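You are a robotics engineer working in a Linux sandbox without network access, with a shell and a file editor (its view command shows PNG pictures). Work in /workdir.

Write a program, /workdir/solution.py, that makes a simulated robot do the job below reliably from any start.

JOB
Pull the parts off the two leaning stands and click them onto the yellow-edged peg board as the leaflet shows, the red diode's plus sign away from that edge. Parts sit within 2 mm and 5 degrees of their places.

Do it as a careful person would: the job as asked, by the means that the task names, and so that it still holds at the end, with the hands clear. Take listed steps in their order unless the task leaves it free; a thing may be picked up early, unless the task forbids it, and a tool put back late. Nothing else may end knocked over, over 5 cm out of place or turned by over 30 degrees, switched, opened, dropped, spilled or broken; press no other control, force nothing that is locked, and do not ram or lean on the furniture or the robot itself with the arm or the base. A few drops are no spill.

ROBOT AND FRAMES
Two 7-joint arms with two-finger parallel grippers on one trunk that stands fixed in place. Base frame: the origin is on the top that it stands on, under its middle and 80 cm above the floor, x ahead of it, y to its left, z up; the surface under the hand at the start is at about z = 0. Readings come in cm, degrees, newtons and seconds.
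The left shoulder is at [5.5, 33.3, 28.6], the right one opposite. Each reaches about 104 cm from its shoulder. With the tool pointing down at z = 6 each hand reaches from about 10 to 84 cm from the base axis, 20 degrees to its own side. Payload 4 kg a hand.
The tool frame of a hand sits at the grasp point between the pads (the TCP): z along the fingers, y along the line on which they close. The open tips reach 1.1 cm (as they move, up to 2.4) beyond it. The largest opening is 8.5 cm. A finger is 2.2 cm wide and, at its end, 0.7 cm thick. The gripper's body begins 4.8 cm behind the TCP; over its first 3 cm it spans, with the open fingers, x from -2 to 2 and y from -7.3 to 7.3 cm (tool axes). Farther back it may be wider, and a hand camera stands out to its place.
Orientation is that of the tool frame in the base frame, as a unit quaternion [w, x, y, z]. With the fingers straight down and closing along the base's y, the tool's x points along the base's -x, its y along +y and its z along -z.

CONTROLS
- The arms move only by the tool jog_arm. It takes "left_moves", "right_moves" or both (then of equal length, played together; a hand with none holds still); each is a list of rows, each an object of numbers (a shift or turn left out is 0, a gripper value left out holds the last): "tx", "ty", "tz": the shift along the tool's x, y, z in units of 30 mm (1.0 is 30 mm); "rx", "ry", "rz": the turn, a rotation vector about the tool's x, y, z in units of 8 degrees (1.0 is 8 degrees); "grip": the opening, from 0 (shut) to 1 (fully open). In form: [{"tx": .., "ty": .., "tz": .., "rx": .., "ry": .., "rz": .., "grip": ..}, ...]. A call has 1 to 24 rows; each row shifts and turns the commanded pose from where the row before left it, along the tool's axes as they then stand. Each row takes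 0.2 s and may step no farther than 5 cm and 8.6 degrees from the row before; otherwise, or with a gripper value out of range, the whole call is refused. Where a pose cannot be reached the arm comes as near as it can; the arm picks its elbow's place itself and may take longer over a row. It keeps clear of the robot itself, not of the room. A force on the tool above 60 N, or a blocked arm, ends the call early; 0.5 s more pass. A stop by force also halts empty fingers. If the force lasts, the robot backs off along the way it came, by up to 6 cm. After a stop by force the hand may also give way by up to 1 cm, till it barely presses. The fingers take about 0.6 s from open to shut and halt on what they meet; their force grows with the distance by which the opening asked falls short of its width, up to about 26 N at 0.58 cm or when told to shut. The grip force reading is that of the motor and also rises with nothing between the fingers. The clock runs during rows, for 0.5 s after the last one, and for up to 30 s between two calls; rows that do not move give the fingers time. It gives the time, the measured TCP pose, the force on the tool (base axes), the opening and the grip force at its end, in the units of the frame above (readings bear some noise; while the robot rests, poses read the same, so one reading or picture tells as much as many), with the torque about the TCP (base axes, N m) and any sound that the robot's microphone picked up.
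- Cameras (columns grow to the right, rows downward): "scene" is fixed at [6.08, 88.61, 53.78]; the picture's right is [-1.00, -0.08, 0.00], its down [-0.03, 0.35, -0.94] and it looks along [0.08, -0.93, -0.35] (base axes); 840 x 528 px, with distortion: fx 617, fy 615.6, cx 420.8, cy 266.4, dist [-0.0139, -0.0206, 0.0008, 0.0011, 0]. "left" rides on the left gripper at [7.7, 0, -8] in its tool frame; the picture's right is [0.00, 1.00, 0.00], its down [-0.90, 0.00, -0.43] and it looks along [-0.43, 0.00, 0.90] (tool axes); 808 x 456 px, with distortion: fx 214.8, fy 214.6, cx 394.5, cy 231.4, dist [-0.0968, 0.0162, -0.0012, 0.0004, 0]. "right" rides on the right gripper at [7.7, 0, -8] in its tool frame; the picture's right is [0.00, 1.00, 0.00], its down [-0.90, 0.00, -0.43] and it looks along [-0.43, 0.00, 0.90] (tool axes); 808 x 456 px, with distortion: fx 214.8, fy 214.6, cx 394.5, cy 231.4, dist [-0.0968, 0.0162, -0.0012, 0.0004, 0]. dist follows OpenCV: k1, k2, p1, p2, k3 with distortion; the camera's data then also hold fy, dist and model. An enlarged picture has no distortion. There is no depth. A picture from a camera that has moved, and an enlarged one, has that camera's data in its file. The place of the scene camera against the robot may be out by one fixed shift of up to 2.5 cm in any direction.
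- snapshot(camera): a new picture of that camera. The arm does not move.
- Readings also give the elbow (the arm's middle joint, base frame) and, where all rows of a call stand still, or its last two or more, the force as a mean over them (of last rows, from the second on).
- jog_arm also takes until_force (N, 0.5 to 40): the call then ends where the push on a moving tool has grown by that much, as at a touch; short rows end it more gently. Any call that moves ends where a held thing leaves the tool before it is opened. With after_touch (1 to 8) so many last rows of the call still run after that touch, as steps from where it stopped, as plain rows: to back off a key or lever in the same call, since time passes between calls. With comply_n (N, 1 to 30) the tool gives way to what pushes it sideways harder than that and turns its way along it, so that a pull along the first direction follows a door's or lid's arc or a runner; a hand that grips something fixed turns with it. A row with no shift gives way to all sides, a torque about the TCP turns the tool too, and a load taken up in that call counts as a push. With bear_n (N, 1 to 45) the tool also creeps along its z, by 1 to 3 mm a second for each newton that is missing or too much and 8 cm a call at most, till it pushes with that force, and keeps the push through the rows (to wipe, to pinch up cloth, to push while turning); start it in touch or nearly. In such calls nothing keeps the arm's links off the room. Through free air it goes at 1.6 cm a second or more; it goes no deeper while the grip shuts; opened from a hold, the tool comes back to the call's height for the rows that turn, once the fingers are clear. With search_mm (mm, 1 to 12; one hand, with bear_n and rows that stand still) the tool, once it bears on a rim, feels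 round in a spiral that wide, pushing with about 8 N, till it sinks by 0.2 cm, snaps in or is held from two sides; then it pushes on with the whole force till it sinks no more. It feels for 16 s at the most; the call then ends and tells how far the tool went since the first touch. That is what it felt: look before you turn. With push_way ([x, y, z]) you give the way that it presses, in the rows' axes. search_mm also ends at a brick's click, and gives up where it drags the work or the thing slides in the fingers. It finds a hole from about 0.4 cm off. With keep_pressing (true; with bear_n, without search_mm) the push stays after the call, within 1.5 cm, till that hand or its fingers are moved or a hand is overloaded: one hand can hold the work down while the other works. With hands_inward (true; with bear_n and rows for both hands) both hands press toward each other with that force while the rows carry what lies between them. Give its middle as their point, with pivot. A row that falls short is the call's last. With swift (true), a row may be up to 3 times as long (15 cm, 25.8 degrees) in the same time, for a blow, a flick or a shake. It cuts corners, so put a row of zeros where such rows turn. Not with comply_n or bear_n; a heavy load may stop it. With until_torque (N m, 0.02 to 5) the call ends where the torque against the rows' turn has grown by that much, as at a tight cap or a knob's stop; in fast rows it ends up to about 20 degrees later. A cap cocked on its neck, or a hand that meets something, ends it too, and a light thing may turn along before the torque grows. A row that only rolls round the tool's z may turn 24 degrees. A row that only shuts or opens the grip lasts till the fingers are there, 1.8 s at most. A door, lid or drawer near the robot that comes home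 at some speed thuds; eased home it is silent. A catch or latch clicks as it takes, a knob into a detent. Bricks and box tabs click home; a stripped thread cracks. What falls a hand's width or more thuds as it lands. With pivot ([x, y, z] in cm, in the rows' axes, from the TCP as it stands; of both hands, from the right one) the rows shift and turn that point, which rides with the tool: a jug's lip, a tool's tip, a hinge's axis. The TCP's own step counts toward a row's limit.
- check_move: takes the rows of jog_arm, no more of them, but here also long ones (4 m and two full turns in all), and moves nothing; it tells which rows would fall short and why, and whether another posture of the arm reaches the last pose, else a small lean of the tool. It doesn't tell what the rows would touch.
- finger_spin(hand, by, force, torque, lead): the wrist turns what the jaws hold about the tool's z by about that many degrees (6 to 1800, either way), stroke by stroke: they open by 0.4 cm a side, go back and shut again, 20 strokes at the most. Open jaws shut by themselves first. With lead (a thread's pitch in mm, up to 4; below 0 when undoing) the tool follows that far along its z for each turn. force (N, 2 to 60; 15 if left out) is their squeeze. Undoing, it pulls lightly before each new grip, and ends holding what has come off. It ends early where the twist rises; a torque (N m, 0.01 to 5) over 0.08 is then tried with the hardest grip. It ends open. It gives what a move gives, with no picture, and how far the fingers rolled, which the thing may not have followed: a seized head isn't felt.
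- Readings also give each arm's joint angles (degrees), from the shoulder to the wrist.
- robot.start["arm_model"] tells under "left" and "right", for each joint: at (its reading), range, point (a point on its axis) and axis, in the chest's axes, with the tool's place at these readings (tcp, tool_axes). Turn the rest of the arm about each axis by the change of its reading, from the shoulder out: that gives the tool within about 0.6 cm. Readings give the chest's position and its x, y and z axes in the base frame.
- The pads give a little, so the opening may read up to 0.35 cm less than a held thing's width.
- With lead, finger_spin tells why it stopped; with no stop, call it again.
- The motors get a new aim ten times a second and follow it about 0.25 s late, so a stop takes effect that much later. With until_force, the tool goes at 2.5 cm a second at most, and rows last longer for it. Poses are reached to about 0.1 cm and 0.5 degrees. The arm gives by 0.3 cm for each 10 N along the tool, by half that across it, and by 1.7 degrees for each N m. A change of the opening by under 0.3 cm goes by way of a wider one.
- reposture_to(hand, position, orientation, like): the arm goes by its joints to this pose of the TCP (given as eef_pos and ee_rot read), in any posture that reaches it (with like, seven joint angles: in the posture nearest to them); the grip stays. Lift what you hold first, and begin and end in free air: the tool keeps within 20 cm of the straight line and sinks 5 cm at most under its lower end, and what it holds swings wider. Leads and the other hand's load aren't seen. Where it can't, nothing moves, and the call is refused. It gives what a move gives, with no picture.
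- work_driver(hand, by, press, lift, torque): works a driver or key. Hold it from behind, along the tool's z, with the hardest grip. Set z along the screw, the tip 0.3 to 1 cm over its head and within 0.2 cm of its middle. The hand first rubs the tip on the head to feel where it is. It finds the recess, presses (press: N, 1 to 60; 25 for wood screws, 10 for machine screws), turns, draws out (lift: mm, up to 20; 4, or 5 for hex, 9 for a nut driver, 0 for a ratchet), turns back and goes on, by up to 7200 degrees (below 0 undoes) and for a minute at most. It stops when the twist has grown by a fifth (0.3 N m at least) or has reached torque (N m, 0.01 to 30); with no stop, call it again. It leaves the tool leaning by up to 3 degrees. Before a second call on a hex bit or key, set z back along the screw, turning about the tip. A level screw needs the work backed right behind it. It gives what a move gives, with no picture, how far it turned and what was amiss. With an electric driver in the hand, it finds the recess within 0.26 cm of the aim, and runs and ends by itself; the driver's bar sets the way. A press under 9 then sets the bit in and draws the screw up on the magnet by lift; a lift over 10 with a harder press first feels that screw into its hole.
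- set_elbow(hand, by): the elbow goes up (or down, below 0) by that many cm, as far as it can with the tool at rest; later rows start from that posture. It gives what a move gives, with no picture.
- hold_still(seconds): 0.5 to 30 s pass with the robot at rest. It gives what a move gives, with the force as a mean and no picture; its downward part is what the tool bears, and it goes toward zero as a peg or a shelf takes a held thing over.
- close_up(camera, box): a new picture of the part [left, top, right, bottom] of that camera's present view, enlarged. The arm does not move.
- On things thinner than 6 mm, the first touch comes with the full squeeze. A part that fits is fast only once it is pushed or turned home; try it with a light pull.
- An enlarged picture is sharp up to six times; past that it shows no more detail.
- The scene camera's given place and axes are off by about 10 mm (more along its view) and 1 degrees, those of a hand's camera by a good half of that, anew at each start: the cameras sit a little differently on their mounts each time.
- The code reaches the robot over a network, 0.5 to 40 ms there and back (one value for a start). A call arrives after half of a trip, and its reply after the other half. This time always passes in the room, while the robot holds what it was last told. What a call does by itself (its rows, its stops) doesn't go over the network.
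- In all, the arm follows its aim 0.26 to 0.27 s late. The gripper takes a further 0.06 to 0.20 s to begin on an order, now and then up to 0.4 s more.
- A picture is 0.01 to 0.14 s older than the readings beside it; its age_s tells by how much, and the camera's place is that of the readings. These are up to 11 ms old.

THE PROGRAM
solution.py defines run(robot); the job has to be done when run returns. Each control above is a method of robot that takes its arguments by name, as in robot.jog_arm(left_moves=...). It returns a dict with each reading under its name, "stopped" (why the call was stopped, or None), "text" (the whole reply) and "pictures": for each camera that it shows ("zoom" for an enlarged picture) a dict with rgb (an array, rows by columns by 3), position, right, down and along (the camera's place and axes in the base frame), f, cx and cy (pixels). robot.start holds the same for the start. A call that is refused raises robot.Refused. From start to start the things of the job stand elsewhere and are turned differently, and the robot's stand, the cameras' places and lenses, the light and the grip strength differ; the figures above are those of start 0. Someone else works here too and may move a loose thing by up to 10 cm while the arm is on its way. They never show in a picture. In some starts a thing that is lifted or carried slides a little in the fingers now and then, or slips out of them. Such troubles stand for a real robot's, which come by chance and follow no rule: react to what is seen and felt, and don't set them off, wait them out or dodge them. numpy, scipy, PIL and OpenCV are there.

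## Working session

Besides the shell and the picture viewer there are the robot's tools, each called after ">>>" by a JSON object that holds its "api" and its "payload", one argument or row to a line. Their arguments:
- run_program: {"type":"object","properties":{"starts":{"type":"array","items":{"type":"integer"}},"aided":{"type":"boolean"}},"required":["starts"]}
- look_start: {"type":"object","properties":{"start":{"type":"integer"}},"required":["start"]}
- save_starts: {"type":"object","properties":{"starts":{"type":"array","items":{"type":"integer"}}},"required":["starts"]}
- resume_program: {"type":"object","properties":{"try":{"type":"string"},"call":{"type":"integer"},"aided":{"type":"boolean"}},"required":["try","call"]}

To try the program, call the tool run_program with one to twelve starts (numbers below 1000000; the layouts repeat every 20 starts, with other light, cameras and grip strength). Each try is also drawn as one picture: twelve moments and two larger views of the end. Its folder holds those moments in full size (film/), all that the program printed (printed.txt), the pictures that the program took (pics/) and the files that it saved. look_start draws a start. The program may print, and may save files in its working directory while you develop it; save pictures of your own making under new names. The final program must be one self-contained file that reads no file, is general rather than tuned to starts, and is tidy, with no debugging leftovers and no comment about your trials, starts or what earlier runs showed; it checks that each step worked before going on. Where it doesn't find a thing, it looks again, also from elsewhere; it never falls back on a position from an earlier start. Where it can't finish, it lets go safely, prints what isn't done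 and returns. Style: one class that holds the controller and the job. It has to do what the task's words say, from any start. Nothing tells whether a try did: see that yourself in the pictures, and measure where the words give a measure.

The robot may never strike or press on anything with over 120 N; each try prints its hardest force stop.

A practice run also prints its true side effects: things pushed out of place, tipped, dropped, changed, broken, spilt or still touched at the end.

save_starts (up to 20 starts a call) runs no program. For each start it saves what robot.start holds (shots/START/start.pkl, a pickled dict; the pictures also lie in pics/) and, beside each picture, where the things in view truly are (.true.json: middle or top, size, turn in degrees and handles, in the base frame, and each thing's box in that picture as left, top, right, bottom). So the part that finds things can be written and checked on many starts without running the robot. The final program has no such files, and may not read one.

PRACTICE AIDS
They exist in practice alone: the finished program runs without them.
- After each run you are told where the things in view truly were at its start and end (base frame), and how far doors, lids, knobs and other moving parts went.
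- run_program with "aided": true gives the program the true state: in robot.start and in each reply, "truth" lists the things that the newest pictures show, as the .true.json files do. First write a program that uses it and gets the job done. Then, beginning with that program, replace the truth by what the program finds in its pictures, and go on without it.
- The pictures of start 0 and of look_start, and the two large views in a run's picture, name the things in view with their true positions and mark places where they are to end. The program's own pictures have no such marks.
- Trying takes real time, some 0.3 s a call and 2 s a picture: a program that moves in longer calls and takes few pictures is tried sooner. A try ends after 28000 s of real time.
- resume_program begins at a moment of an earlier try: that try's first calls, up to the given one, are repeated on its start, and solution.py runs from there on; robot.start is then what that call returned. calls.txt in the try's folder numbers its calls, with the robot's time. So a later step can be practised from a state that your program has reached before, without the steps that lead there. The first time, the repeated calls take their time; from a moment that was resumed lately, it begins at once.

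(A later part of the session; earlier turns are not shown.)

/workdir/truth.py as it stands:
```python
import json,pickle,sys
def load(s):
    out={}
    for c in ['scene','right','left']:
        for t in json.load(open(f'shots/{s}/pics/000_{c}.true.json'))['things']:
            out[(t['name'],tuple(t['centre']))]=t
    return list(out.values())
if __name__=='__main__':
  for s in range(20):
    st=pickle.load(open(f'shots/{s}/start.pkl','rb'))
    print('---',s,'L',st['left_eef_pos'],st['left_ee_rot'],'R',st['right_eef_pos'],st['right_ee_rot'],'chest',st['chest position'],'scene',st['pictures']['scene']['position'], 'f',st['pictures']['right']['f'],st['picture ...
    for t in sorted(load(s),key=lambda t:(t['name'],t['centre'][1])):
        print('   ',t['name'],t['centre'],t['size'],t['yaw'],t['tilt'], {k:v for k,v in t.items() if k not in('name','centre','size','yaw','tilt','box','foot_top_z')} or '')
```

```bash
cd /workdir; sed -i "s/t\['size'\],t\['yaw'\],t\['tilt'\]/t.get('size'),t.get('yaw'),t.get('tilt')/; s/tuple(t\['centre'\])/tuple(t.get('centre',t.get('top',())))/; s/t\['centre'\]\[1\]/t.get('centre',[0,0])[1]/; s/t\['name'\],t\['centre'\],/t['name'],t.get('centre'),/" truth.py; python3 truth.py
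```

```text
--- 0 L [42.24, 34.24, 33.54] [0.001, 0.0, 1.0, 0.0] R [37.43, -3.71, 30.4] [0.0, 0.0, 1.0, 0.0] chest [0.01, -0.01, 28.59] scene [ 6.08 88.61 53.78] f 214.8 214.8
    diode card [28.4, 20.8, 13.5] [7.7, 2.1, 1.1] -3.0 38 
    fuse card [17.4, 21.4, 4.8] [7.7, 2.1, 1.0] -3.0 38 
    leaflet [60.3, 5.8, 13.3] [42.0, 19.3, 26.5] -90.0 0 
    link stand [27.4, -13.4, 7.8] [14.0, 20.0, 15.6] -92.0 0 
    long link [23.7, -13.2, 6.5] [12.6, 1.4, 1.0] -2.0 38 
    long link [23.9, -7.6, 6.5] [12.6, 1.4, 1.0] -2.0 38 
    medium link [32.3, -19.2, 13.4] [7.0, 1.4, 1.0] -2.0 38 
    medium link [21.2, -18.7, 4.8] [7.0, 1.4, 1.0] -2.0 38 
    medium link [32.5, -13.6, 13.4] [7.0, 1.4, 1.0] -2.0 38 
    medium link [32.7, -8.0, 13.4] [7.0, 1.4, 1.0] -2.0 38 
    resistor card [28.7, 26.4, 13.5] [7.7, 2.1, 1.2] -3.0 38 
    short link [26.8, -19.0, 9.1] [4.2, 1.4, 1.0] -2.0 38 
    short link [23.1, 23.9, 9.1] [4.2, 1.4, 1.0] -3.0 38 
    sounder card [29.0, 32.0, 13.5] [7.7, 2.1, 1.1] -3.0 38 
    supply block [17.5, 31.2, 5.4] [4.7, 7.7, 2.6] -93.0 38 
    yellow-edged peg board [33.6, 6.7, 0.8] [20.4, 21.1, 1.5] -91.0 0 
--- 1 L [31.09, 33.9, 40.16] [0.0, 0.0, 1.0, 0.0] R [37.28, 5.2, 31.01] [0.0, 0.0, 1.0, 0.001] chest [0.01, 0.0, 28.56] scene [-121.92   91.76  144.16] f 214.8 214.8
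    clear spacer [39.1, 0.5, 1.6] [1.4, 1.4, 1.0] -90.0 0 
    diode card [29.9, 51.4, 13.5] [7.7, 2.1, 1.1] 1.0 38 
    fuse card [18.8, 51.3, 4.8] [7.7, 2.1, 1.0] 1.0 38 
    long link [18.9, 14.0, 6.5] [12.6, 1.4, 1.0] 7.0 38 
    long link [18.2, 19.6, 6.5] [12.6, 1.4, 1.0] 7.0 38 
    medium link [17.4, 8.2, 4.8] [7.0, 1.4, 1.0] 7.0 38 
    medium link [28.4, 9.6, 13.4] [7.0, 1.4, 1.0] 7.0 38 
    medium link [27.7, 15.1, 13.4] [7.0, 1.4, 1.0] 7.0 38 
    medium link [27.0, 20.7, 13.4] [7.0, 1.4, 1.0] 7.0 38 
    power lead [35.5, 5.0, 1.0] None None None {'corners': [[50.8, 5.3, 0.3], [50.8, 5.3, 0.3], [24.9, 4.8, 1.2], [25.6, 3.0, 6.0]], 'top_z': 6.2}
    resistor card [29.7, 57.0, 13.5] [7.7, 2.1, 1.2] 1.0 38 
    short link [22.9, 8.9, 9.1] [4.2, 1.4, 1.0] 7.0 38 
    short link [24.3, 54.2, 9.1] [4.2, 1.4, 1.0] 1.0 38 
    sounder card [29.7, 62.6, 13.5] [7.7, 2.1, 1.1] 1.0 38 
    supply block [18.2, 61.1, 5.4] [4.7, 7.7, 2.6] -89.0 38 
    yellow-edged peg board [36.3, 36.5, 0.8] [20.4, 21.1, 1.5] -89.0 0 
--- 2 L [46.46, 28.21, 34.71] [0.001, 0.0, 1.0, 0.0] R [37.29, -4.95, 39.47] [0.0, 0.0, 1.0, 0.0] chest [0.01, 0.01, 28.58] scene [-126.87   29.79  119.45] f 214.8 214.8
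    diode card [42.4, 22.3, 13.5] [7.7, 2.1, 1.1] 4.0 38 
    fuse card [31.4, 21.6, 4.8] [7.7, 2.1, 1.0] 4.0 38 
    leaflet [60.8, 9.2, 13.3] [42.0, 19.3, 26.5] -92.0 0 
    long link [24.7, -13.6, 6.5] [12.6, 1.4, 1.0] -2.0 38 
    long link [24.9, -8.0, 6.5] [12.6, 1.4, 1.0] -2.0 38 
    medium link [33.3, -19.5, 13.4] [7.0, 1.4, 1.0] -2.0 38 
    medium link [22.3, -19.1, 4.8] [7.0, 1.4, 1.0] -2.0 38 
    medium link [33.5, -13.9, 13.4] [7.0, 1.4, 1.0] -2.0 38 
    medium link [33.7, -8.3, 13.4] [7.0, 1.4, 1.0] -2.0 38 
    module stand [37.0, 27.6, 7.8] [14.0, 20.0, 15.6] -86.0 0 
    resistor card [42.1, 27.9, 13.5] [7.7, 2.1, 1.2] 4.0 38 
    short link [27.8, -19.3, 9.1] [4.2, 1.4, 1.0] -2.0 38 
    short link [36.8, 24.8, 9.1] [4.2, 1.4, 1.0] 4.0 38 
    sounder card [41.7, 33.5, 13.5] [7.7, 2.1, 1.1] 4.0 38 
    supply block [30.3, 31.4, 5.4] [4.7, 7.7, 2.6] -86.0 38 
    yellow-edged peg board [29.2, 6.5, 0.8] [20.4, 21.1, 1.5] -90.0 0 
--- 3 L [41.87, 45.99, 38.4] [0.0, 0.0, 1.0, 0.0] R [45.98, 0.59, 36.43] [0.001, 0.0, 1.0, 0.001] chest [0.01, -0.02, 28.57] scene [-56.42 188.68  66.93] f 214.8 214.8
    diode card [38.2, 48.2, 13.5] [7.7, 2.1, 1.1] -2.0 38 
    fuse card [27.2, 48.6, 4.8] [7.7, 2.1, 1.0] -2.0 38 
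    link stand [33.4, 9.7, 7.8] [14.0, 20.0, 15.6] -84.0 0 
    long link [29.7, 9.4, 6.5] [12.6, 1.4, 1.0] 6.0 38 
    long link [29.2, 14.9, 6.5] [12.6, 1.4, 1.0] 6.0 38 
    medium link [28.1, 3.6, 4.8] [7.0, 1.4, 1.0] 6.0 38 
    medium link [39.1, 4.7, 13.4] [7.0, 1.4, 1.0] 6.0 38 
    medium link [38.5, 10.3, 13.4] [7.0, 1.4, 1.0] 6.0 38 
    medium link [37.9, 15.8, 13.4] [7.0, 1.4, 1.0] 6.0 38 
    red diode module [64.3, -11.4, 15.3] [7.7, 2.1, 1.1] 180.0 90 
    resistor card [38.4, 53.8, 13.5] [7.7, 2.1, 1.2] -2.0 38 
    short link [33.6, 4.1, 9.1] [4.2, 1.4, 1.0] 6.0 38 
    short link [32.8, 51.2, 9.1] [4.2, 1.4, 1.0] -2.0 38 
    sounder card [38.6, 59.4, 13.5] [7.7, 2.1, 1.1] -2.0 38 
    supply block [27.1, 58.4, 5.4] [4.7, 7.7, 2.6] -92.0 38 
    yellow-edged peg board [31.1, 32.3, 0.8] [20.4, 21.1, 1.5] -96.0 0 
--- 4 L [35.21, 51.89, 34.09] [0.0, 0.0, 1.0, 0.0] R [37.37, 4.34, 27.46] [0.0, 0.0, 1.0, 0.0] chest [-0.01, -0.01, 28.6] scene [-89.26  51.92 143.78] f 214.8 214.8
    diode card [28.8, 41.6, 13.5] [7.7, 2.1, 1.1] 4.0 38 
    fuse card [17.8, 40.9, 4.8] [7.7, 2.1, 1.0] 4.0 38 
    link stand [19.3, 4.9, 7.8] [14.0, 20.0, 15.6] -85.0 0 
    long link [15.7, 4.6, 6.5] [12.6, 1.4, 1.0] 5.0 38 
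    long link [15.2, 10.1, 6.5] [12.6, 1.4, 1.0] 5.0 38 
    medium link [13.9, -1.2, 4.8] [7.0, 1.4, 1.0] 5.0 38 
    medium link [24.9, -0.3, 13.4] [7.0, 1.4, 1.0] 5.0 38 
    medium link [24.5, 5.3, 13.4] [7.0, 1.4, 1.0] 5.0 38 
    medium link [24.0, 10.9, 13.4] [7.0, 1.4, 1.0] 5.0 38 
    power lead [30.5, -5.0, 1.0] None None None {'corners': [[45.8, -4.7, 0.3], [45.8, -4.7, 0.3], [19.9, -5.2, 1.2], [20.6, -7.0, 6.0]], 'top_z': 6.2}
    resistor card [28.4, 47.2, 13.5] [7.7, 2.1, 1.2] 4.0 38 
    short link [19.4, -0.8, 9.1] [4.2, 1.4, 1.0] 5.0 38 
    short link [23.1, 44.1, 9.1] [4.2, 1.4, 1.0] 4.0 38 
    sounder card [28.1, 52.8, 13.5] [7.7, 2.1, 1.1] 4.0 38 
    supply block [16.7, 50.7, 5.4] [4.7, 7.7, 2.6] -86.0 38 
    yellow-edged peg board [23.2, 25.6, 0.8] [20.4, 21.1, 1.5] 95.0 0 
--- 5 L [43.74, 32.3, 31.12] [0.001, 0.0, 1.0, 0.0] R [44.74, -10.63, 30.39] [0.0, 0.0, 1.0, 0.0] chest [0.01, 0.01, 28.57] scene [-61.54  47.77 136.63] f 214.8 214.8
    diode card [33.5, 21.9, 13.5] [7.7, 2.1, 1.1] 3.0 38 
    fuse card [22.5, 21.2, 4.8] [7.7, 2.1, 1.0] 3.0 38 
    leaflet [63.1, 3.5, 13.3] [42.0, 19.3, 26.5] -90.0 0 
    long link [18.8, -15.5, 6.5] [12.6, 1.4, 1.0] 0.0 38 
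    long link [18.8, -9.9, 6.5] [12.6, 1.4, 1.0] 0.0 38 
    medium link [27.5, -21.2, 13.4] [7.0, 1.4, 1.0] 0.0 38 
    medium link [16.5, -21.1, 4.8] [7.0, 1.4, 1.0] 0.0 38 
    medium link [27.6, -15.6, 13.4] [7.0, 1.4, 1.0] 0.0 38 
    medium link [27.6, -10.0, 13.4] [7.0, 1.4, 1.0] 0.0 38 
    module stand [28.1, 27.1, 7.8] [14.0, 20.0, 15.6] -87.0 0 
    resistor card [33.2, 27.5, 13.5] [7.7, 2.1, 1.2] 3.0 38 
    short link [22.0, -21.2, 9.1] [4.2, 1.4, 1.0] 0.0 38 
    short link [27.9, 24.3, 9.1] [4.2, 1.4, 1.0] 3.0 38 
    sounder card [32.9, 33.0, 13.5] [7.7, 2.1, 1.1] 3.0 38 
    supply block [21.5, 31.0, 5.4] [4.7, 7.7, 2.6] -87.0 38 
    yellow-edged peg board [36.7, 6.2, 0.8] [20.4, 21.1, 1.5] -84.0 0 
--- 6 L [38.81, 24.65, 31.83] [0.0, 0.0, 1.0, 0.0] R [45.16, -8.69, 30.15] [0.0, 0.0, 1.0, 0.0] chest [-0.01, -0.02, 28.59] scene [-106.41   33.99  130.85] f 214.8 214.8
    diode card [40.2, 20.4, 13.5] [7.7, 2.1, 1.1] -7.0 38 
    fuse card [29.2, 21.7, 4.8] [7.7, 2.1, 1.0] -7.0 38 
    link stand [32.7, -14.7, 7.8] [14.0, 20.0, 15.6] -87.0 0 
    long link [29.1, -14.9, 6.5] [12.6, 1.4, 1.0] 3.0 38 
    long link [28.8, -9.3, 6.5] [12.6, 1.4, 1.0] 3.0 38 
    medium link [27.1, -20.6, 4.8] [7.0, 1.4, 1.0] 3.0 38 
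    medium link [38.1, -20.1, 13.4] [7.0, 1.4, 1.0] 3.0 38 
    medium link [37.9, -14.5, 13.4] [7.0, 1.4, 1.0] 3.0 38 
    medium link [37.6, -8.9, 13.4] [7.0, 1.4, 1.0] 3.0 38 
    module stand [35.7, 26.6, 7.8] [14.0, 20.0, 15.6] -97.0 0 
    resistor card [40.8, 26.0, 13.5] [7.7, 2.1, 1.2] -7.0 38 
    short link [32.6, -20.4, 9.1] [4.2, 1.4, 1.0] 3.0 38 
    short link [35.0, 23.8, 9.1] [4.2, 1.4, 1.0] -7.0 38 
    sounder card [41.5, 31.5, 13.5] [7.7, 2.1, 1.1] -7.0 38 
    supply block [29.9, 31.5, 5.4] [4.7, 7.7, 2.6] -97.0 38 
    yellow-edged peg board [30.4, 5.9, 0.8] [20.4, 21.1, 1.5] -87.0 0 
--- 7 L [37.24, 26.96, 39.92] [0.0, 0.0, 1.0, 0.0] R [37.48, -3.33, 30.64] [0.0, 0.0, 1.0, 0.0] chest [0.01, -0.01, 28.59] scene [-7.67  1.49 77.28] f 214.8 214.8
    diode card [38.1, 23.4, 13.5] [7.7, 2.1, 1.1] -2.0 38 
    fuse card [27.1, 23.8, 4.8] [7.7, 2.1, 1.0] -2.0 38 
    leaflet [57.4, 3.0, 13.3] [42.0, 19.3, 26.5] -97.0 0 
    link stand [28.0, -14.7, 7.8] [14.0, 20.0, 15.6] -93.0 0 
    long link [24.4, -14.5, 6.5] [12.6, 1.4, 1.0] -3.0 38 
    long link [24.7, -8.9, 6.5] [12.6, 1.4, 1.0] -3.0 38 
    medium link [32.8, -20.6, 13.4] [7.0, 1.4, 1.0] -3.0 38 
    medium link [21.8, -20.0, 4.8] [7.0, 1.4, 1.0] -3.0 38 
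    medium link [33.2, -15.0, 13.4] [7.0, 1.4, 1.0] -3.0 38 
    medium link [33.5, -9.5, 13.4] [7.0, 1.4, 1.0] -3.0 38 
    resistor card [38.3, 29.0, 13.5] [7.7, 2.1, 1.2] -2.0 38 
    short link [27.3, -20.3, 9.1] [4.2, 1.4, 1.0] -3.0 38 
    short link [32.7, 26.4, 9.1] [4.2, 1.4, 1.0] -2.0 38 
    sounder card [38.5, 34.6, 13.5] [7.7, 2.1, 1.1] -2.0 38 
    supply block [26.9, 33.6, 5.4] [4.7, 7.7, 2.6] -92.0 38 
    yellow-edged peg board [27.8, 6.7, 0.8] [20.4, 21.1, 1.5] -8.0 0 
--- 8 L [42.51, 33.89, 31.74] [0.001, -0.001, 1.0, 0.0] R [36.62, -8.58, 34.98] [0.001, 0.0, 1.0, 0.0] chest [-0.01, -0.03, 28.56] scene [-8.3   2.88 77.08] f 214.8 214.8
    diode card [39.2, 21.5, 13.5] [7.7, 2.1, 1.1] 7.0 38 
    fuse card [28.3, 20.1, 4.8] [7.7, 2.1, 1.0] 7.0 38 
    link stand [32.9, -13.6, 7.8] [14.0, 20.0, 15.6] -94.0 0 
    long link [29.2, -13.3, 6.5] [12.6, 1.4, 1.0] -4.0 38 
    long link [29.6, -7.7, 6.5] [12.6, 1.4, 1.0] -4.0 38 
    medium link [37.6, -19.6, 13.4] [7.0, 1.4, 1.0] -4.0 38 
    medium link [26.6, -18.8, 4.8] [7.0, 1.4, 1.0] -4.0 38 
    medium link [38.0, -14.0, 13.4] [7.0, 1.4, 1.0] -4.0 38 
    medium link [38.4, -8.4, 13.4] [7.0, 1.4, 1.0] -4.0 38 
    module stand [33.5, 26.4, 7.8] [14.0, 20.0, 15.6] -83.0 0 
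    resistor card [38.5, 27.0, 13.5] [7.7, 2.1, 1.2] 7.0 38 
    short link [32.1, -19.2, 9.1] [4.2, 1.4, 1.0] -4.0 38 
    short link [33.4, 23.6, 9.1] [4.2, 1.4, 1.0] 7.0 38 
    sounder card [37.9, 32.6, 13.5] [7.7, 2.1, 1.1] 7.0 38 
    supply block [26.6, 29.8, 5.4] [4.7, 7.7, 2.6] -83.0 38 
    yellow-edged peg board [39.3, 6.2, 0.8] [20.4, 21.1, 1.5] 92.0 0 
--- 9 L [44.08, 31.83, 32.8] [0.001, 0.0, 1.0, 0.0] R [36.42, -9.48, 40.05] [0.0, 0.0, 1.0, 0.0] chest [-0.0, -0.02, 28.58] scene [-38.49  45.38 146.01] f 214.8 214.8
    diode card [27.8, 20.4, 13.5] [7.7, 2.1, 1.1] -2.0 38 
    fuse card [16.8, 20.8, 4.8] [7.7, 2.1, 1.0] -2.0 38 
    long link [24.2, -14.3, 6.5] [12.6, 1.4, 1.0] -5.0 38 
    long link [24.7, -8.8, 6.5] [12.6, 1.4, 1.0] -5.0 38 
    medium link [32.5, -20.7, 13.4] [7.0, 1.4, 1.0] -5.0 38 
    medium link [21.6, -19.7, 4.8] [7.0, 1.4, 1.0] -5.0 38 
    medium link [33.0, -15.1, 13.4] [7.0, 1.4, 1.0] -5.0 38 
    medium link [33.5, -9.5, 13.4] [7.0, 1.4, 1.0] -5.0 38 
    module stand [22.9, 26.2, 7.8] [14.0, 20.0, 15.6] -92.0 0 
    resistor card [28.0, 26.0, 13.5] [7.7, 2.1, 1.2] -2.0 38 
    short link [27.0, -20.2, 9.1] [4.2, 1.4, 1.0] -5.0 38 
    short link [22.4, 23.4, 9.1] [4.2, 1.4, 1.0] -2.0 38 
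    sounder card [28.2, 31.6, 13.5] [7.7, 2.1, 1.1] -2.0 38 
    supply block [16.7, 30.7, 5.4] [4.7, 7.7, 2.6] -92.0 38 
    three-stud link [52.5, 43.0, 0.9] [7.0, 1.4, 1.0] -93.0 0 
    yellow-edged peg board [32.7, 6.0, 0.8] [20.4, 21.1, 1.5] -87.0 0 
--- 10 L [47.28, 41.16, 33.42] [0.0, 0.0, 1.0, 0.0] R [37.46, -3.48, 29.62] [0.0, 0.0, 1.0, 0.0] chest [0.0, -0.0, 28.57] scene [-7.39  1.37 77.5 ] f 214.8 214.8
    diode card [38.8, 20.7, 13.5] [7.7, 2.1, 1.1] -1.0 38 
    fuse card [27.8, 21.0, 4.8] [7.7, 2.1, 1.0] -1.0 38 
    link stand [32.8, -14.1, 7.8] [14.0, 20.0, 15.6] -81.0 0 
    long link [29.2, -14.7, 6.5] [12.6, 1.4, 1.0] 9.0 38 
    long link [28.3, -9.2, 6.5] [12.6, 1.4, 1.0] 9.0 38 
    medium link [27.9, -20.6, 4.8] [7.0, 1.4, 1.0] 9.0 38 
    medium link [38.8, -18.8, 13.4] [7.0, 1.4, 1.0] 9.0 38 
    medium link [37.9, -13.3, 13.4] [7.0, 1.4, 1.0] 9.0 38 
    medium link [37.1, -7.8, 13.4] [7.0, 1.4, 1.0] 9.0 38 
    resistor card [38.9, 26.3, 13.5] [7.7, 2.1, 1.2] -1.0 38 
    short link [33.4, -19.7, 9.1] [4.2, 1.4, 1.0] 9.0 38 
    short link [33.4, 23.6, 9.1] [4.2, 1.4, 1.0] -1.0 38 
    sounder card [39.1, 31.9, 13.5] [7.7, 2.1, 1.1] -1.0 38 
    supply block [27.5, 30.8, 5.4] [4.7, 7.7, 2.6] -91.0 38 
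    three-stud link [52.5, 43.0, 0.9] [7.0, 1.4, 1.0] -93.0 0 
    yellow-edged peg board [30.2, 6.8, 0.8] [20.4, 21.1, 1.5] -91.0 0 
--- 11 L [32.42, 48.79, 38.68] [0.0, 0.0, 1.0, 0.0] R [36.92, 7.12, 35.51] [0.0, 0.0, 1.0, 0.0] chest [-0.0, -0.01, 28.58] scene [-54.24 185.42  83.78] f 214.8 214.8
    diode card [34.4, 46.7, 13.5] [7.7, 2.1, 1.1] -8.0 38 
    fuse card [23.5, 48.2, 4.8] [7.7, 2.1, 1.0] -8.0 38 
    link stand [25.1, 9.0, 7.8] [14.0, 20.0, 15.6] -86.0 0 
    long link [21.4, 8.8, 6.5] [12.6, 1.4, 1.0] 4.0 38 
    long link [21.0, 14.4, 6.5] [12.6, 1.4, 1.0] 4.0 38 
    medium link [19.6, 3.1, 4.8] [7.0, 1.4, 1.0] 4.0 38 
    medium link [30.6, 3.8, 13.4] [7.0, 1.4, 1.0] 4.0 38 
    medium link [30.2, 9.4, 13.4] [7.0, 1.4, 1.0] 4.0 38 
    medium link [29.8, 15.0, 13.4] [7.0, 1.4, 1.0] 4.0 38 
    module stand [30.1, 52.9, 7.8] [14.0, 20.0, 15.6] -98.0 0 
    resistor card [35.1, 52.3, 13.5] [7.7, 2.1, 1.2] -8.0 38 
    short link [25.1, 3.4, 9.1] [4.2, 1.4, 1.0] 4.0 38 
    short link [29.3, 50.2, 9.1] [4.2, 1.4, 1.0] -8.0 38 
    sounder card [35.9, 57.8, 13.5] [7.7, 2.1, 1.1] -8.0 38 
    supply block [24.3, 57.9, 5.4] [4.7, 7.7, 2.6] -98.0 38 
    yellow-edged peg board [29.0, 29.1, 0.8] [20.4, 21.1, 1.5] -91.0 0 
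--- 12 L [44.18, 31.63, 38.7] [0.001, 0.001, 1.0, 0.0] R [45.35, -7.62, 34.07] [0.0, 0.0, 1.0, 0.0] chest [-0.01, 0.01, 28.58] scene [-7.93  0.21 76.97] f 214.8 214.8
    diode card [27.9, 23.7, 13.5] [7.7, 2.1, 1.1] 1.0 38 
    fuse card [16.9, 23.5, 4.8] [7.7, 2.1, 1.0] 1.0 38 
    leaflet [61.1, 5.3, 13.3] [42.0, 19.3, 26.5] -83.0 0 
    link stand [28.0, -15.4, 7.8] [14.0, 20.0, 15.6] -82.0 0 
    long link [24.3, -15.9, 6.5] [12.6, 1.4, 1.0] 8.0 38 
    long link [23.5, -10.4, 6.5] [12.6, 1.4, 1.0] 8.0 38 
    medium link [22.9, -21.8, 4.8] [7.0, 1.4, 1.0] 8.0 38 
    medium link [33.8, -20.2, 13.4] [7.0, 1.4, 1.0] 8.0 38 
    medium link [33.1, -14.7, 13.4] [7.0, 1.4, 1.0] 8.0 38 
    medium link [32.3, -9.1, 13.4] [7.0, 1.4, 1.0] 8.0 38 
    resistor card [27.8, 29.3, 13.5] [7.7, 2.1, 1.2] 1.0 38 
    short link [28.4, -21.0, 9.1] [4.2, 1.4, 1.0] 8.0 38 
    short link [22.4, 26.4, 9.1] [4.2, 1.4, 1.0] 1.0 38 
    sounder card [27.7, 34.9, 13.5] [7.7, 2.1, 1.1] 1.0 38 
    supply block [16.3, 33.3, 5.4] [4.7, 7.7, 2.6] -89.0 38 
    yellow-edged peg board [35.8, 9.4, 0.8] [20.4, 21.1, 1.5] -92.0 0 
--- 13 L [48.78, 39.37, 29.61] [0.0, 0.0, 1.0, 0.0] R [37.43, -3.71, 29.75] [0.0, 0.0, 1.0, 0.0] chest [-0.0, 0.01, 28.58] scene [ 9.46 84.98 91.59] f 214.8 214.8
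    diode card [39.9, 23.0, 13.5] [7.7, 2.1, 1.1] -3.0 38 
    fuse card [28.9, 23.4, 4.8] [7.7, 2.1, 1.0] -3.0 38 
    link stand [37.5, -13.0, 7.8] [14.0, 20.0, 15.6] -92.0 0 
    long link [33.8, -12.8, 6.5] [12.6, 1.4, 1.0] -2.0 38 
    long link [34.0, -7.3, 6.5] [12.6, 1.4, 1.0] -2.0 38 
    medium link [42.5, -18.7, 13.4] [7.0, 1.4, 1.0] -2.0 38 
    medium link [31.5, -18.4, 4.8] [7.0, 1.4, 1.0] -2.0 38 
    medium link [42.6, -13.1, 13.4] [7.0, 1.4, 1.0] -2.0 38 
    medium link [42.8, -7.5, 13.4] [7.0, 1.4, 1.0] -2.0 38 
    resistor card [40.1, 28.6, 13.5] [7.7, 2.1, 1.2] -3.0 38 
    short link [37.0, -18.5, 9.1] [4.2, 1.4, 1.0] -2.0 38 
    short link [34.5, 26.0, 9.1] [4.2, 1.4, 1.0] -3.0 38 
    sounder card [40.4, 34.2, 13.5] [7.7, 2.1, 1.1] -3.0 38 
    supply block [28.8, 33.3, 5.4] [4.7, 7.7, 2.6] -93.0 38 
    three-stud link [52.5, 43.0, 0.9] [7.0, 1.4, 1.0] -93.0 0 
    yellow-edged peg board [31.2, 8.0, 0.8] [20.4, 21.1, 1.5] -84.0 0 
--- 14 L [42.14, 62.32, 32.45] [0.0, 0.0, 1.0, 0.0] R [37.44, 3.82, 27.46] [0.0, 0.0, 1.0, 0.0] chest [0.01, 0.0, 28.57] scene [-64.69 190.86  82.93] f 214.8 214.8
    clear spacer [34.0, -4.5, 1.6] [1.4, 1.4, 1.0] -90.0 0 
    diode card [32.6, 46.4, 13.5] [7.7, 2.1, 1.1] 0.0 38 
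    fuse card [21.6, 46.5, 4.8] [7.7, 2.1, 1.0] 0.0 38 
    link stand [29.9, 11.0, 7.8] [14.0, 20.0, 15.6] -96.0 0 
    long link [26.3, 11.4, 6.5] [12.6, 1.4, 1.0] -6.0 38 
    long link [26.9, 16.9, 6.5] [12.6, 1.4, 1.0] -6.0 38 
    medium link [34.5, 4.9, 13.4] [7.0, 1.4, 1.0] -6.0 38 
    medium link [23.5, 6.0, 4.8] [7.0, 1.4, 1.0] -6.0 38 
    medium link [35.0, 10.4, 13.4] [7.0, 1.4, 1.0] -6.0 38 
    medium link [35.6, 16.0, 13.4] [7.0, 1.4, 1.0] -6.0 38 
    resistor card [32.6, 52.0, 13.5] [7.7, 2.1, 1.2] 0.0 38 
    short link [29.0, 5.4, 9.1] [4.2, 1.4, 1.0] -6.0 38 
    short link [27.1, 49.2, 9.1] [4.2, 1.4, 1.0] 0.0 38 
    sounder card [32.7, 57.6, 13.5] [7.7, 2.1, 1.1] 0.0 38 
    supply block [21.2, 56.3, 5.4] [4.7, 7.7, 2.6] -90.0 38 
    yellow-edged peg board [30.9, 30.8, 0.8] [20.4, 21.1, 1.5] -90.0 0 
--- 15 L [46.74, 51.19, 30.22] [0.0, 0.0, 1.0, 0.0] R [45.97, 0.96, 37.05] [0.001, 0.0, 1.0, 0.001] chest [0.02, -0.01, 28.57] scene [-22.43 112.68  66.97] f 214.8 214.8
    diode card [30.2, 44.9, 13.5] [7.7, 2.1, 1.1] -5.0 38 
    fuse card [19.2, 45.9, 4.8] [7.7, 2.1, 1.0] -5.0 38 
    leaflet [52.6, 31.3, 13.3] [42.0, 19.3, 26.5] -90.0 0 
    long link [26.9, 9.5, 6.5] [12.6, 1.4, 1.0] 8.0 38 
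    long link [26.1, 15.1, 6.5] [12.6, 1.4, 1.0] 8.0 38 
    medium link [25.5, 3.7, 4.8] [7.0, 1.4, 1.0] 8.0 38 
    medium link [36.4, 5.2, 13.4] [7.0, 1.4, 1.0] 8.0 38 
    medium link [35.6, 10.7, 13.4] [7.0, 1.4, 1.0] 8.0 38 
    medium link [34.8, 16.3, 13.4] [7.0, 1.4, 1.0] 8.0 38 
    red diode module [54.3, -11.4, 15.3] [7.7, 2.1, 1.1] 180.0 90 
    resistor card [30.7, 50.5, 13.5] [7.7, 2.1, 1.2] -5.0 38 
    short link [30.9, 4.4, 9.1] [4.2, 1.4, 1.0] 8.0 38 
    short link [25.0, 48.2, 9.1] [4.2, 1.4, 1.0] -5.0 38 
    sounder card [31.2, 56.1, 13.5] [7.7, 2.1, 1.1] -5.0 38 
    supply block [19.6, 55.7, 5.4] [4.7, 7.7, 2.6] -95.0 38 
    yellow-edged peg board [22.5, 31.3, 0.8] [20.4, 21.1, 1.5] -90.0 0 
--- 16 L [44.22, 31.57, 39.64] [0.001, 0.0, 1.0, 0.0] R [36.79, -7.89, 32.09] [0.001, 0.0, 1.0, -0.001] chest [-0.0, -0.01, 28.57] scene [-63.65  43.15 145.6 ] f 214.8 214.8
    diode card [32.7, 22.8, 13.5] [7.7, 2.1, 1.1] -4.0 38 
    fuse card [21.7, 23.5, 4.8] [7.7, 2.1, 1.0] -4.0 38 
    link stand [37.7, -13.8, 7.8] [14.0, 20.0, 15.6] -90.0 0 
    long link [34.0, -13.8, 6.5] [12.6, 1.4, 1.0] 0.0 38 
    long link [34.0, -8.2, 6.5] [12.6, 1.4, 1.0] 0.0 38 
    medium link [31.8, -19.4, 4.8] [7.0, 1.4, 1.0] 0.0 38 
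    medium link [42.8, -19.4, 13.4] [7.0, 1.4, 1.0] 0.0 38 
    medium link [42.8, -13.8, 13.4] [7.0, 1.4, 1.0] 0.0 38 
    medium link [42.8, -8.2, 13.4] [7.0, 1.4, 1.0] 0.0 38 
    power lead [35.5, -25.0, 1.0] None None None {'corners': [[50.8, -24.7, 0.3], [50.8, -24.7, 0.3], [24.9, -25.2, 1.2], [25.6, -27.0, 6.0]], 'top_z': 6.2}
    resistor card [33.0, 28.4, 13.5] [7.7, 2.1, 1.2] -4.0 38 
    short link [37.3, -19.4, 9.1] [4.2, 1.4, 1.0] 0.0 38 
    short link [27.4, 25.9, 9.1] [4.2, 1.4, 1.0] -4.0 38 
    sounder card [33.4, 34.0, 13.5] [7.7, 2.1, 1.1] -4.0 38 
    supply block [21.8, 33.3, 5.4] [4.7, 7.7, 2.6] -94.0 38 
    yellow-edged peg board [34.7, 7.4, 0.8] [20.4, 21.1, 1.5] -92.0 0 
--- 17 L [32.07, 19.65, 38.55] [0.0, 0.0, 1.0, 0.0] R [36.56, -8.84, 37.66] [0.0, 0.0, 1.0, 0.0] chest [0.0, -0.0, 28.59] scene [-1.93 84.79 64.36] f 214.8 214.8
    diode card [32.5, 21.2, 13.5] [7.7, 2.1, 1.1] 6.0 38 
    fuse card [21.5, 20.1, 4.8] [7.7, 2.1, 1.0] 6.0 38 
    link stand [36.5, -15.6, 7.8] [14.0, 20.0, 15.6] -87.0 0 
    long link [32.8, -15.8, 6.5] [12.6, 1.4, 1.0] 3.0 38 
    long link [32.5, -10.2, 6.5] [12.6, 1.4, 1.0] 3.0 38 
    medium link [30.9, -21.5, 4.8] [7.0, 1.4, 1.0] 3.0 38 
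    medium link [41.9, -20.9, 13.4] [7.0, 1.4, 1.0] 3.0 38 
    medium link [41.6, -15.3, 13.4] [7.0, 1.4, 1.0] 3.0 38 
    medium link [41.3, -9.7, 13.4] [7.0, 1.4, 1.0] 3.0 38 
    module stand [26.8, 26.3, 7.8] [14.0, 20.0, 15.6] -84.0 0 
    resistor card [31.9, 26.8, 13.5] [7.7, 2.1, 1.2] 6.0 38 
    short link [36.4, -21.2, 9.1] [4.2, 1.4, 1.0] 3.0 38 
    short link [26.7, 23.4, 9.1] [4.2, 1.4, 1.0] 6.0 38 
    sounder card [31.3, 32.4, 13.5] [7.7, 2.1, 1.1] 6.0 38 
    supply block [20.0, 29.8, 5.4] [4.7, 7.7, 2.6] -84.0 38 
    yellow-edged peg board [30.5, 5.0, 0.8] [20.4, 21.1, 1.5] -92.0 0 
--- 18 L [32.4, 19.14, 37.58] [0.0, 0.0, 1.0, 0.0] R [44.97, -9.52, 30.71] [0.0, 0.0, 1.0, 0.0] chest [-0.01, -0.0, 28.57] scene [-120.06   18.07  136.72] f 214.8 214.8
    diode card [34.6, 20.7, 13.5] [7.7, 2.1, 1.1] -7.0 38 
    fuse card [23.7, 22.1, 4.8] [7.7, 2.1, 1.0] -7.0 38 
    link stand [31.5, -14.8, 7.8] [14.0, 20.0, 15.6] -85.0 0 
    long link [27.8, -15.1, 6.5] [12.6, 1.4, 1.0] 5.0 38 
    long link [27.4, -9.5, 6.5] [12.6, 1.4, 1.0] 5.0 38 
    medium link [26.1, -20.8, 4.8] [7.0, 1.4, 1.0] 5.0 38 
    medium link [37.1, -19.9, 13.4] [7.0, 1.4, 1.0] 5.0 38 
    medium link [36.6, -14.3, 13.4] [7.0, 1.4, 1.0] 5.0 38 
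    medium link [36.2, -8.8, 13.4] [7.0, 1.4, 1.0] 5.0 38 
    module stand [30.2, 26.9, 7.8] [14.0, 20.0, 15.6] -97.0 0 
    resistor card [35.2, 26.3, 13.5] [7.7, 2.1, 1.2] -7.0 38 
    short link [31.6, -20.4, 9.1] [4.2, 1.4, 1.0] 5.0 38 
    short link [29.5, 24.2, 9.1] [4.2, 1.4, 1.0] -7.0 38 
    sounder card [35.9, 31.9, 13.5] [7.7, 2.1, 1.1] -7.0 38 
    supply block [24.4, 31.8, 5.4] [4.7, 7.7, 2.6] -97.0 38 
    yellow-edged peg board [32.1, 5.4, 0.8] [20.4, 21.1, 1.5] -93.0 0 
--- 19 L [43.84, 37.74, 33.62] [0.001, 0.0, 1.0, 0.0] R [44.67, -10.84, 31.52] [0.0, 0.0, 1.0, 0.0] chest [-0.01, -0.0, 28.59] scene [-28.95 126.99  74.44] f 214.8 214.8
    diode card [37.6, 20.5, 13.5] [7.7, 2.1, 1.1] 0.0 38 
    fuse card [26.6, 20.6, 4.8] [7.7, 2.1, 1.0] 0.0 38 
    leaflet [61.2, 6.3, 13.3] [42.0, 19.3, 26.5] -89.0 0 
    long link [18.2, -13.3, 6.5] [12.6, 1.4, 1.0] -1.0 38 
    long link [18.3, -7.7, 6.5] [12.6, 1.4, 1.0] -1.0 38 
    medium link [27.0, -19.0, 13.4] [7.0, 1.4, 1.0] -1.0 38 
    medium link [16.0, -18.9, 4.8] [7.0, 1.4, 1.0] -1.0 38 
    medium link [27.1, -13.4, 13.4] [7.0, 1.4, 1.0] -1.0 38 
    medium link [27.1, -7.8, 13.4] [7.0, 1.4, 1.0] -1.0 38 
    module stand [32.5, 26.2, 7.8] [14.0, 20.0, 15.6] -90.0 0 
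    resistor card [37.6, 26.1, 13.5] [7.7, 2.1, 1.2] 0.0 38 
    short link [21.5, -19.0, 9.1] [4.2, 1.4, 1.0] -1.0 38 
    short link [32.1, 23.4, 9.1] [4.2, 1.4, 1.0] 0.0 38 
    sounder card [37.6, 31.7, 13.5] [7.7, 2.1, 1.1] 0.0 38 
    supply block [26.1, 30.4, 5.4] [4.7, 7.7, 2.6] -90.0 38 
    yellow-edged peg board [32.5, 6.3, 0.8] [20.4, 21.1, 1.5] -90.0 0 
```

```bash
cd /workdir; cat > mont.py <<'E'
import sys,cv2,numpy as np
def mont(files,out,cols=2,scale=1.0):
    ims=[cv2.imread(f) if isinstance(f,str) else f for f in files]
    ims=[cv2.resize(i,None,fx=scale,fy=scale,interpolation=cv2.INTER_AREA if scale<1 else cv2.INTER_CUBIC) if scale!=1 else i for i in ims]
    h=max(i.shape[0] for i in ims);w=max(i.shape[1] for i in ims)
    rows=(len(ims)+cols-1)//cols
    M=np.zeros((rows*h,cols*w,3),np.uint8)
    for k,i in enumerate(ims):
        if i.ndim==2: i=cv2.cvtColor(i,cv2.COLOR_GRAY2BGR)
        M[(k//cols)*h:(k//cols)*h+i.shape[0],(k%cols)*w:(k%cols)*w+i.shape[1]]=i
    cv2.imwrite(out,M)
if __name__=='__main__':
    mont(sys.argv[4:],sys.argv[1],int(sys.argv[2]),float(sys.argv[3]))
E
mkdir -p v; python3 mont.py v/a.png 2 1 shots/{1,2,3,4}/pics/000_{right,left}.png;  python3 mont.py v/b.png 2 1 shots/{7,8,1,3,12,15}/pics/000_scene.png
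```

```text
(no output)
```

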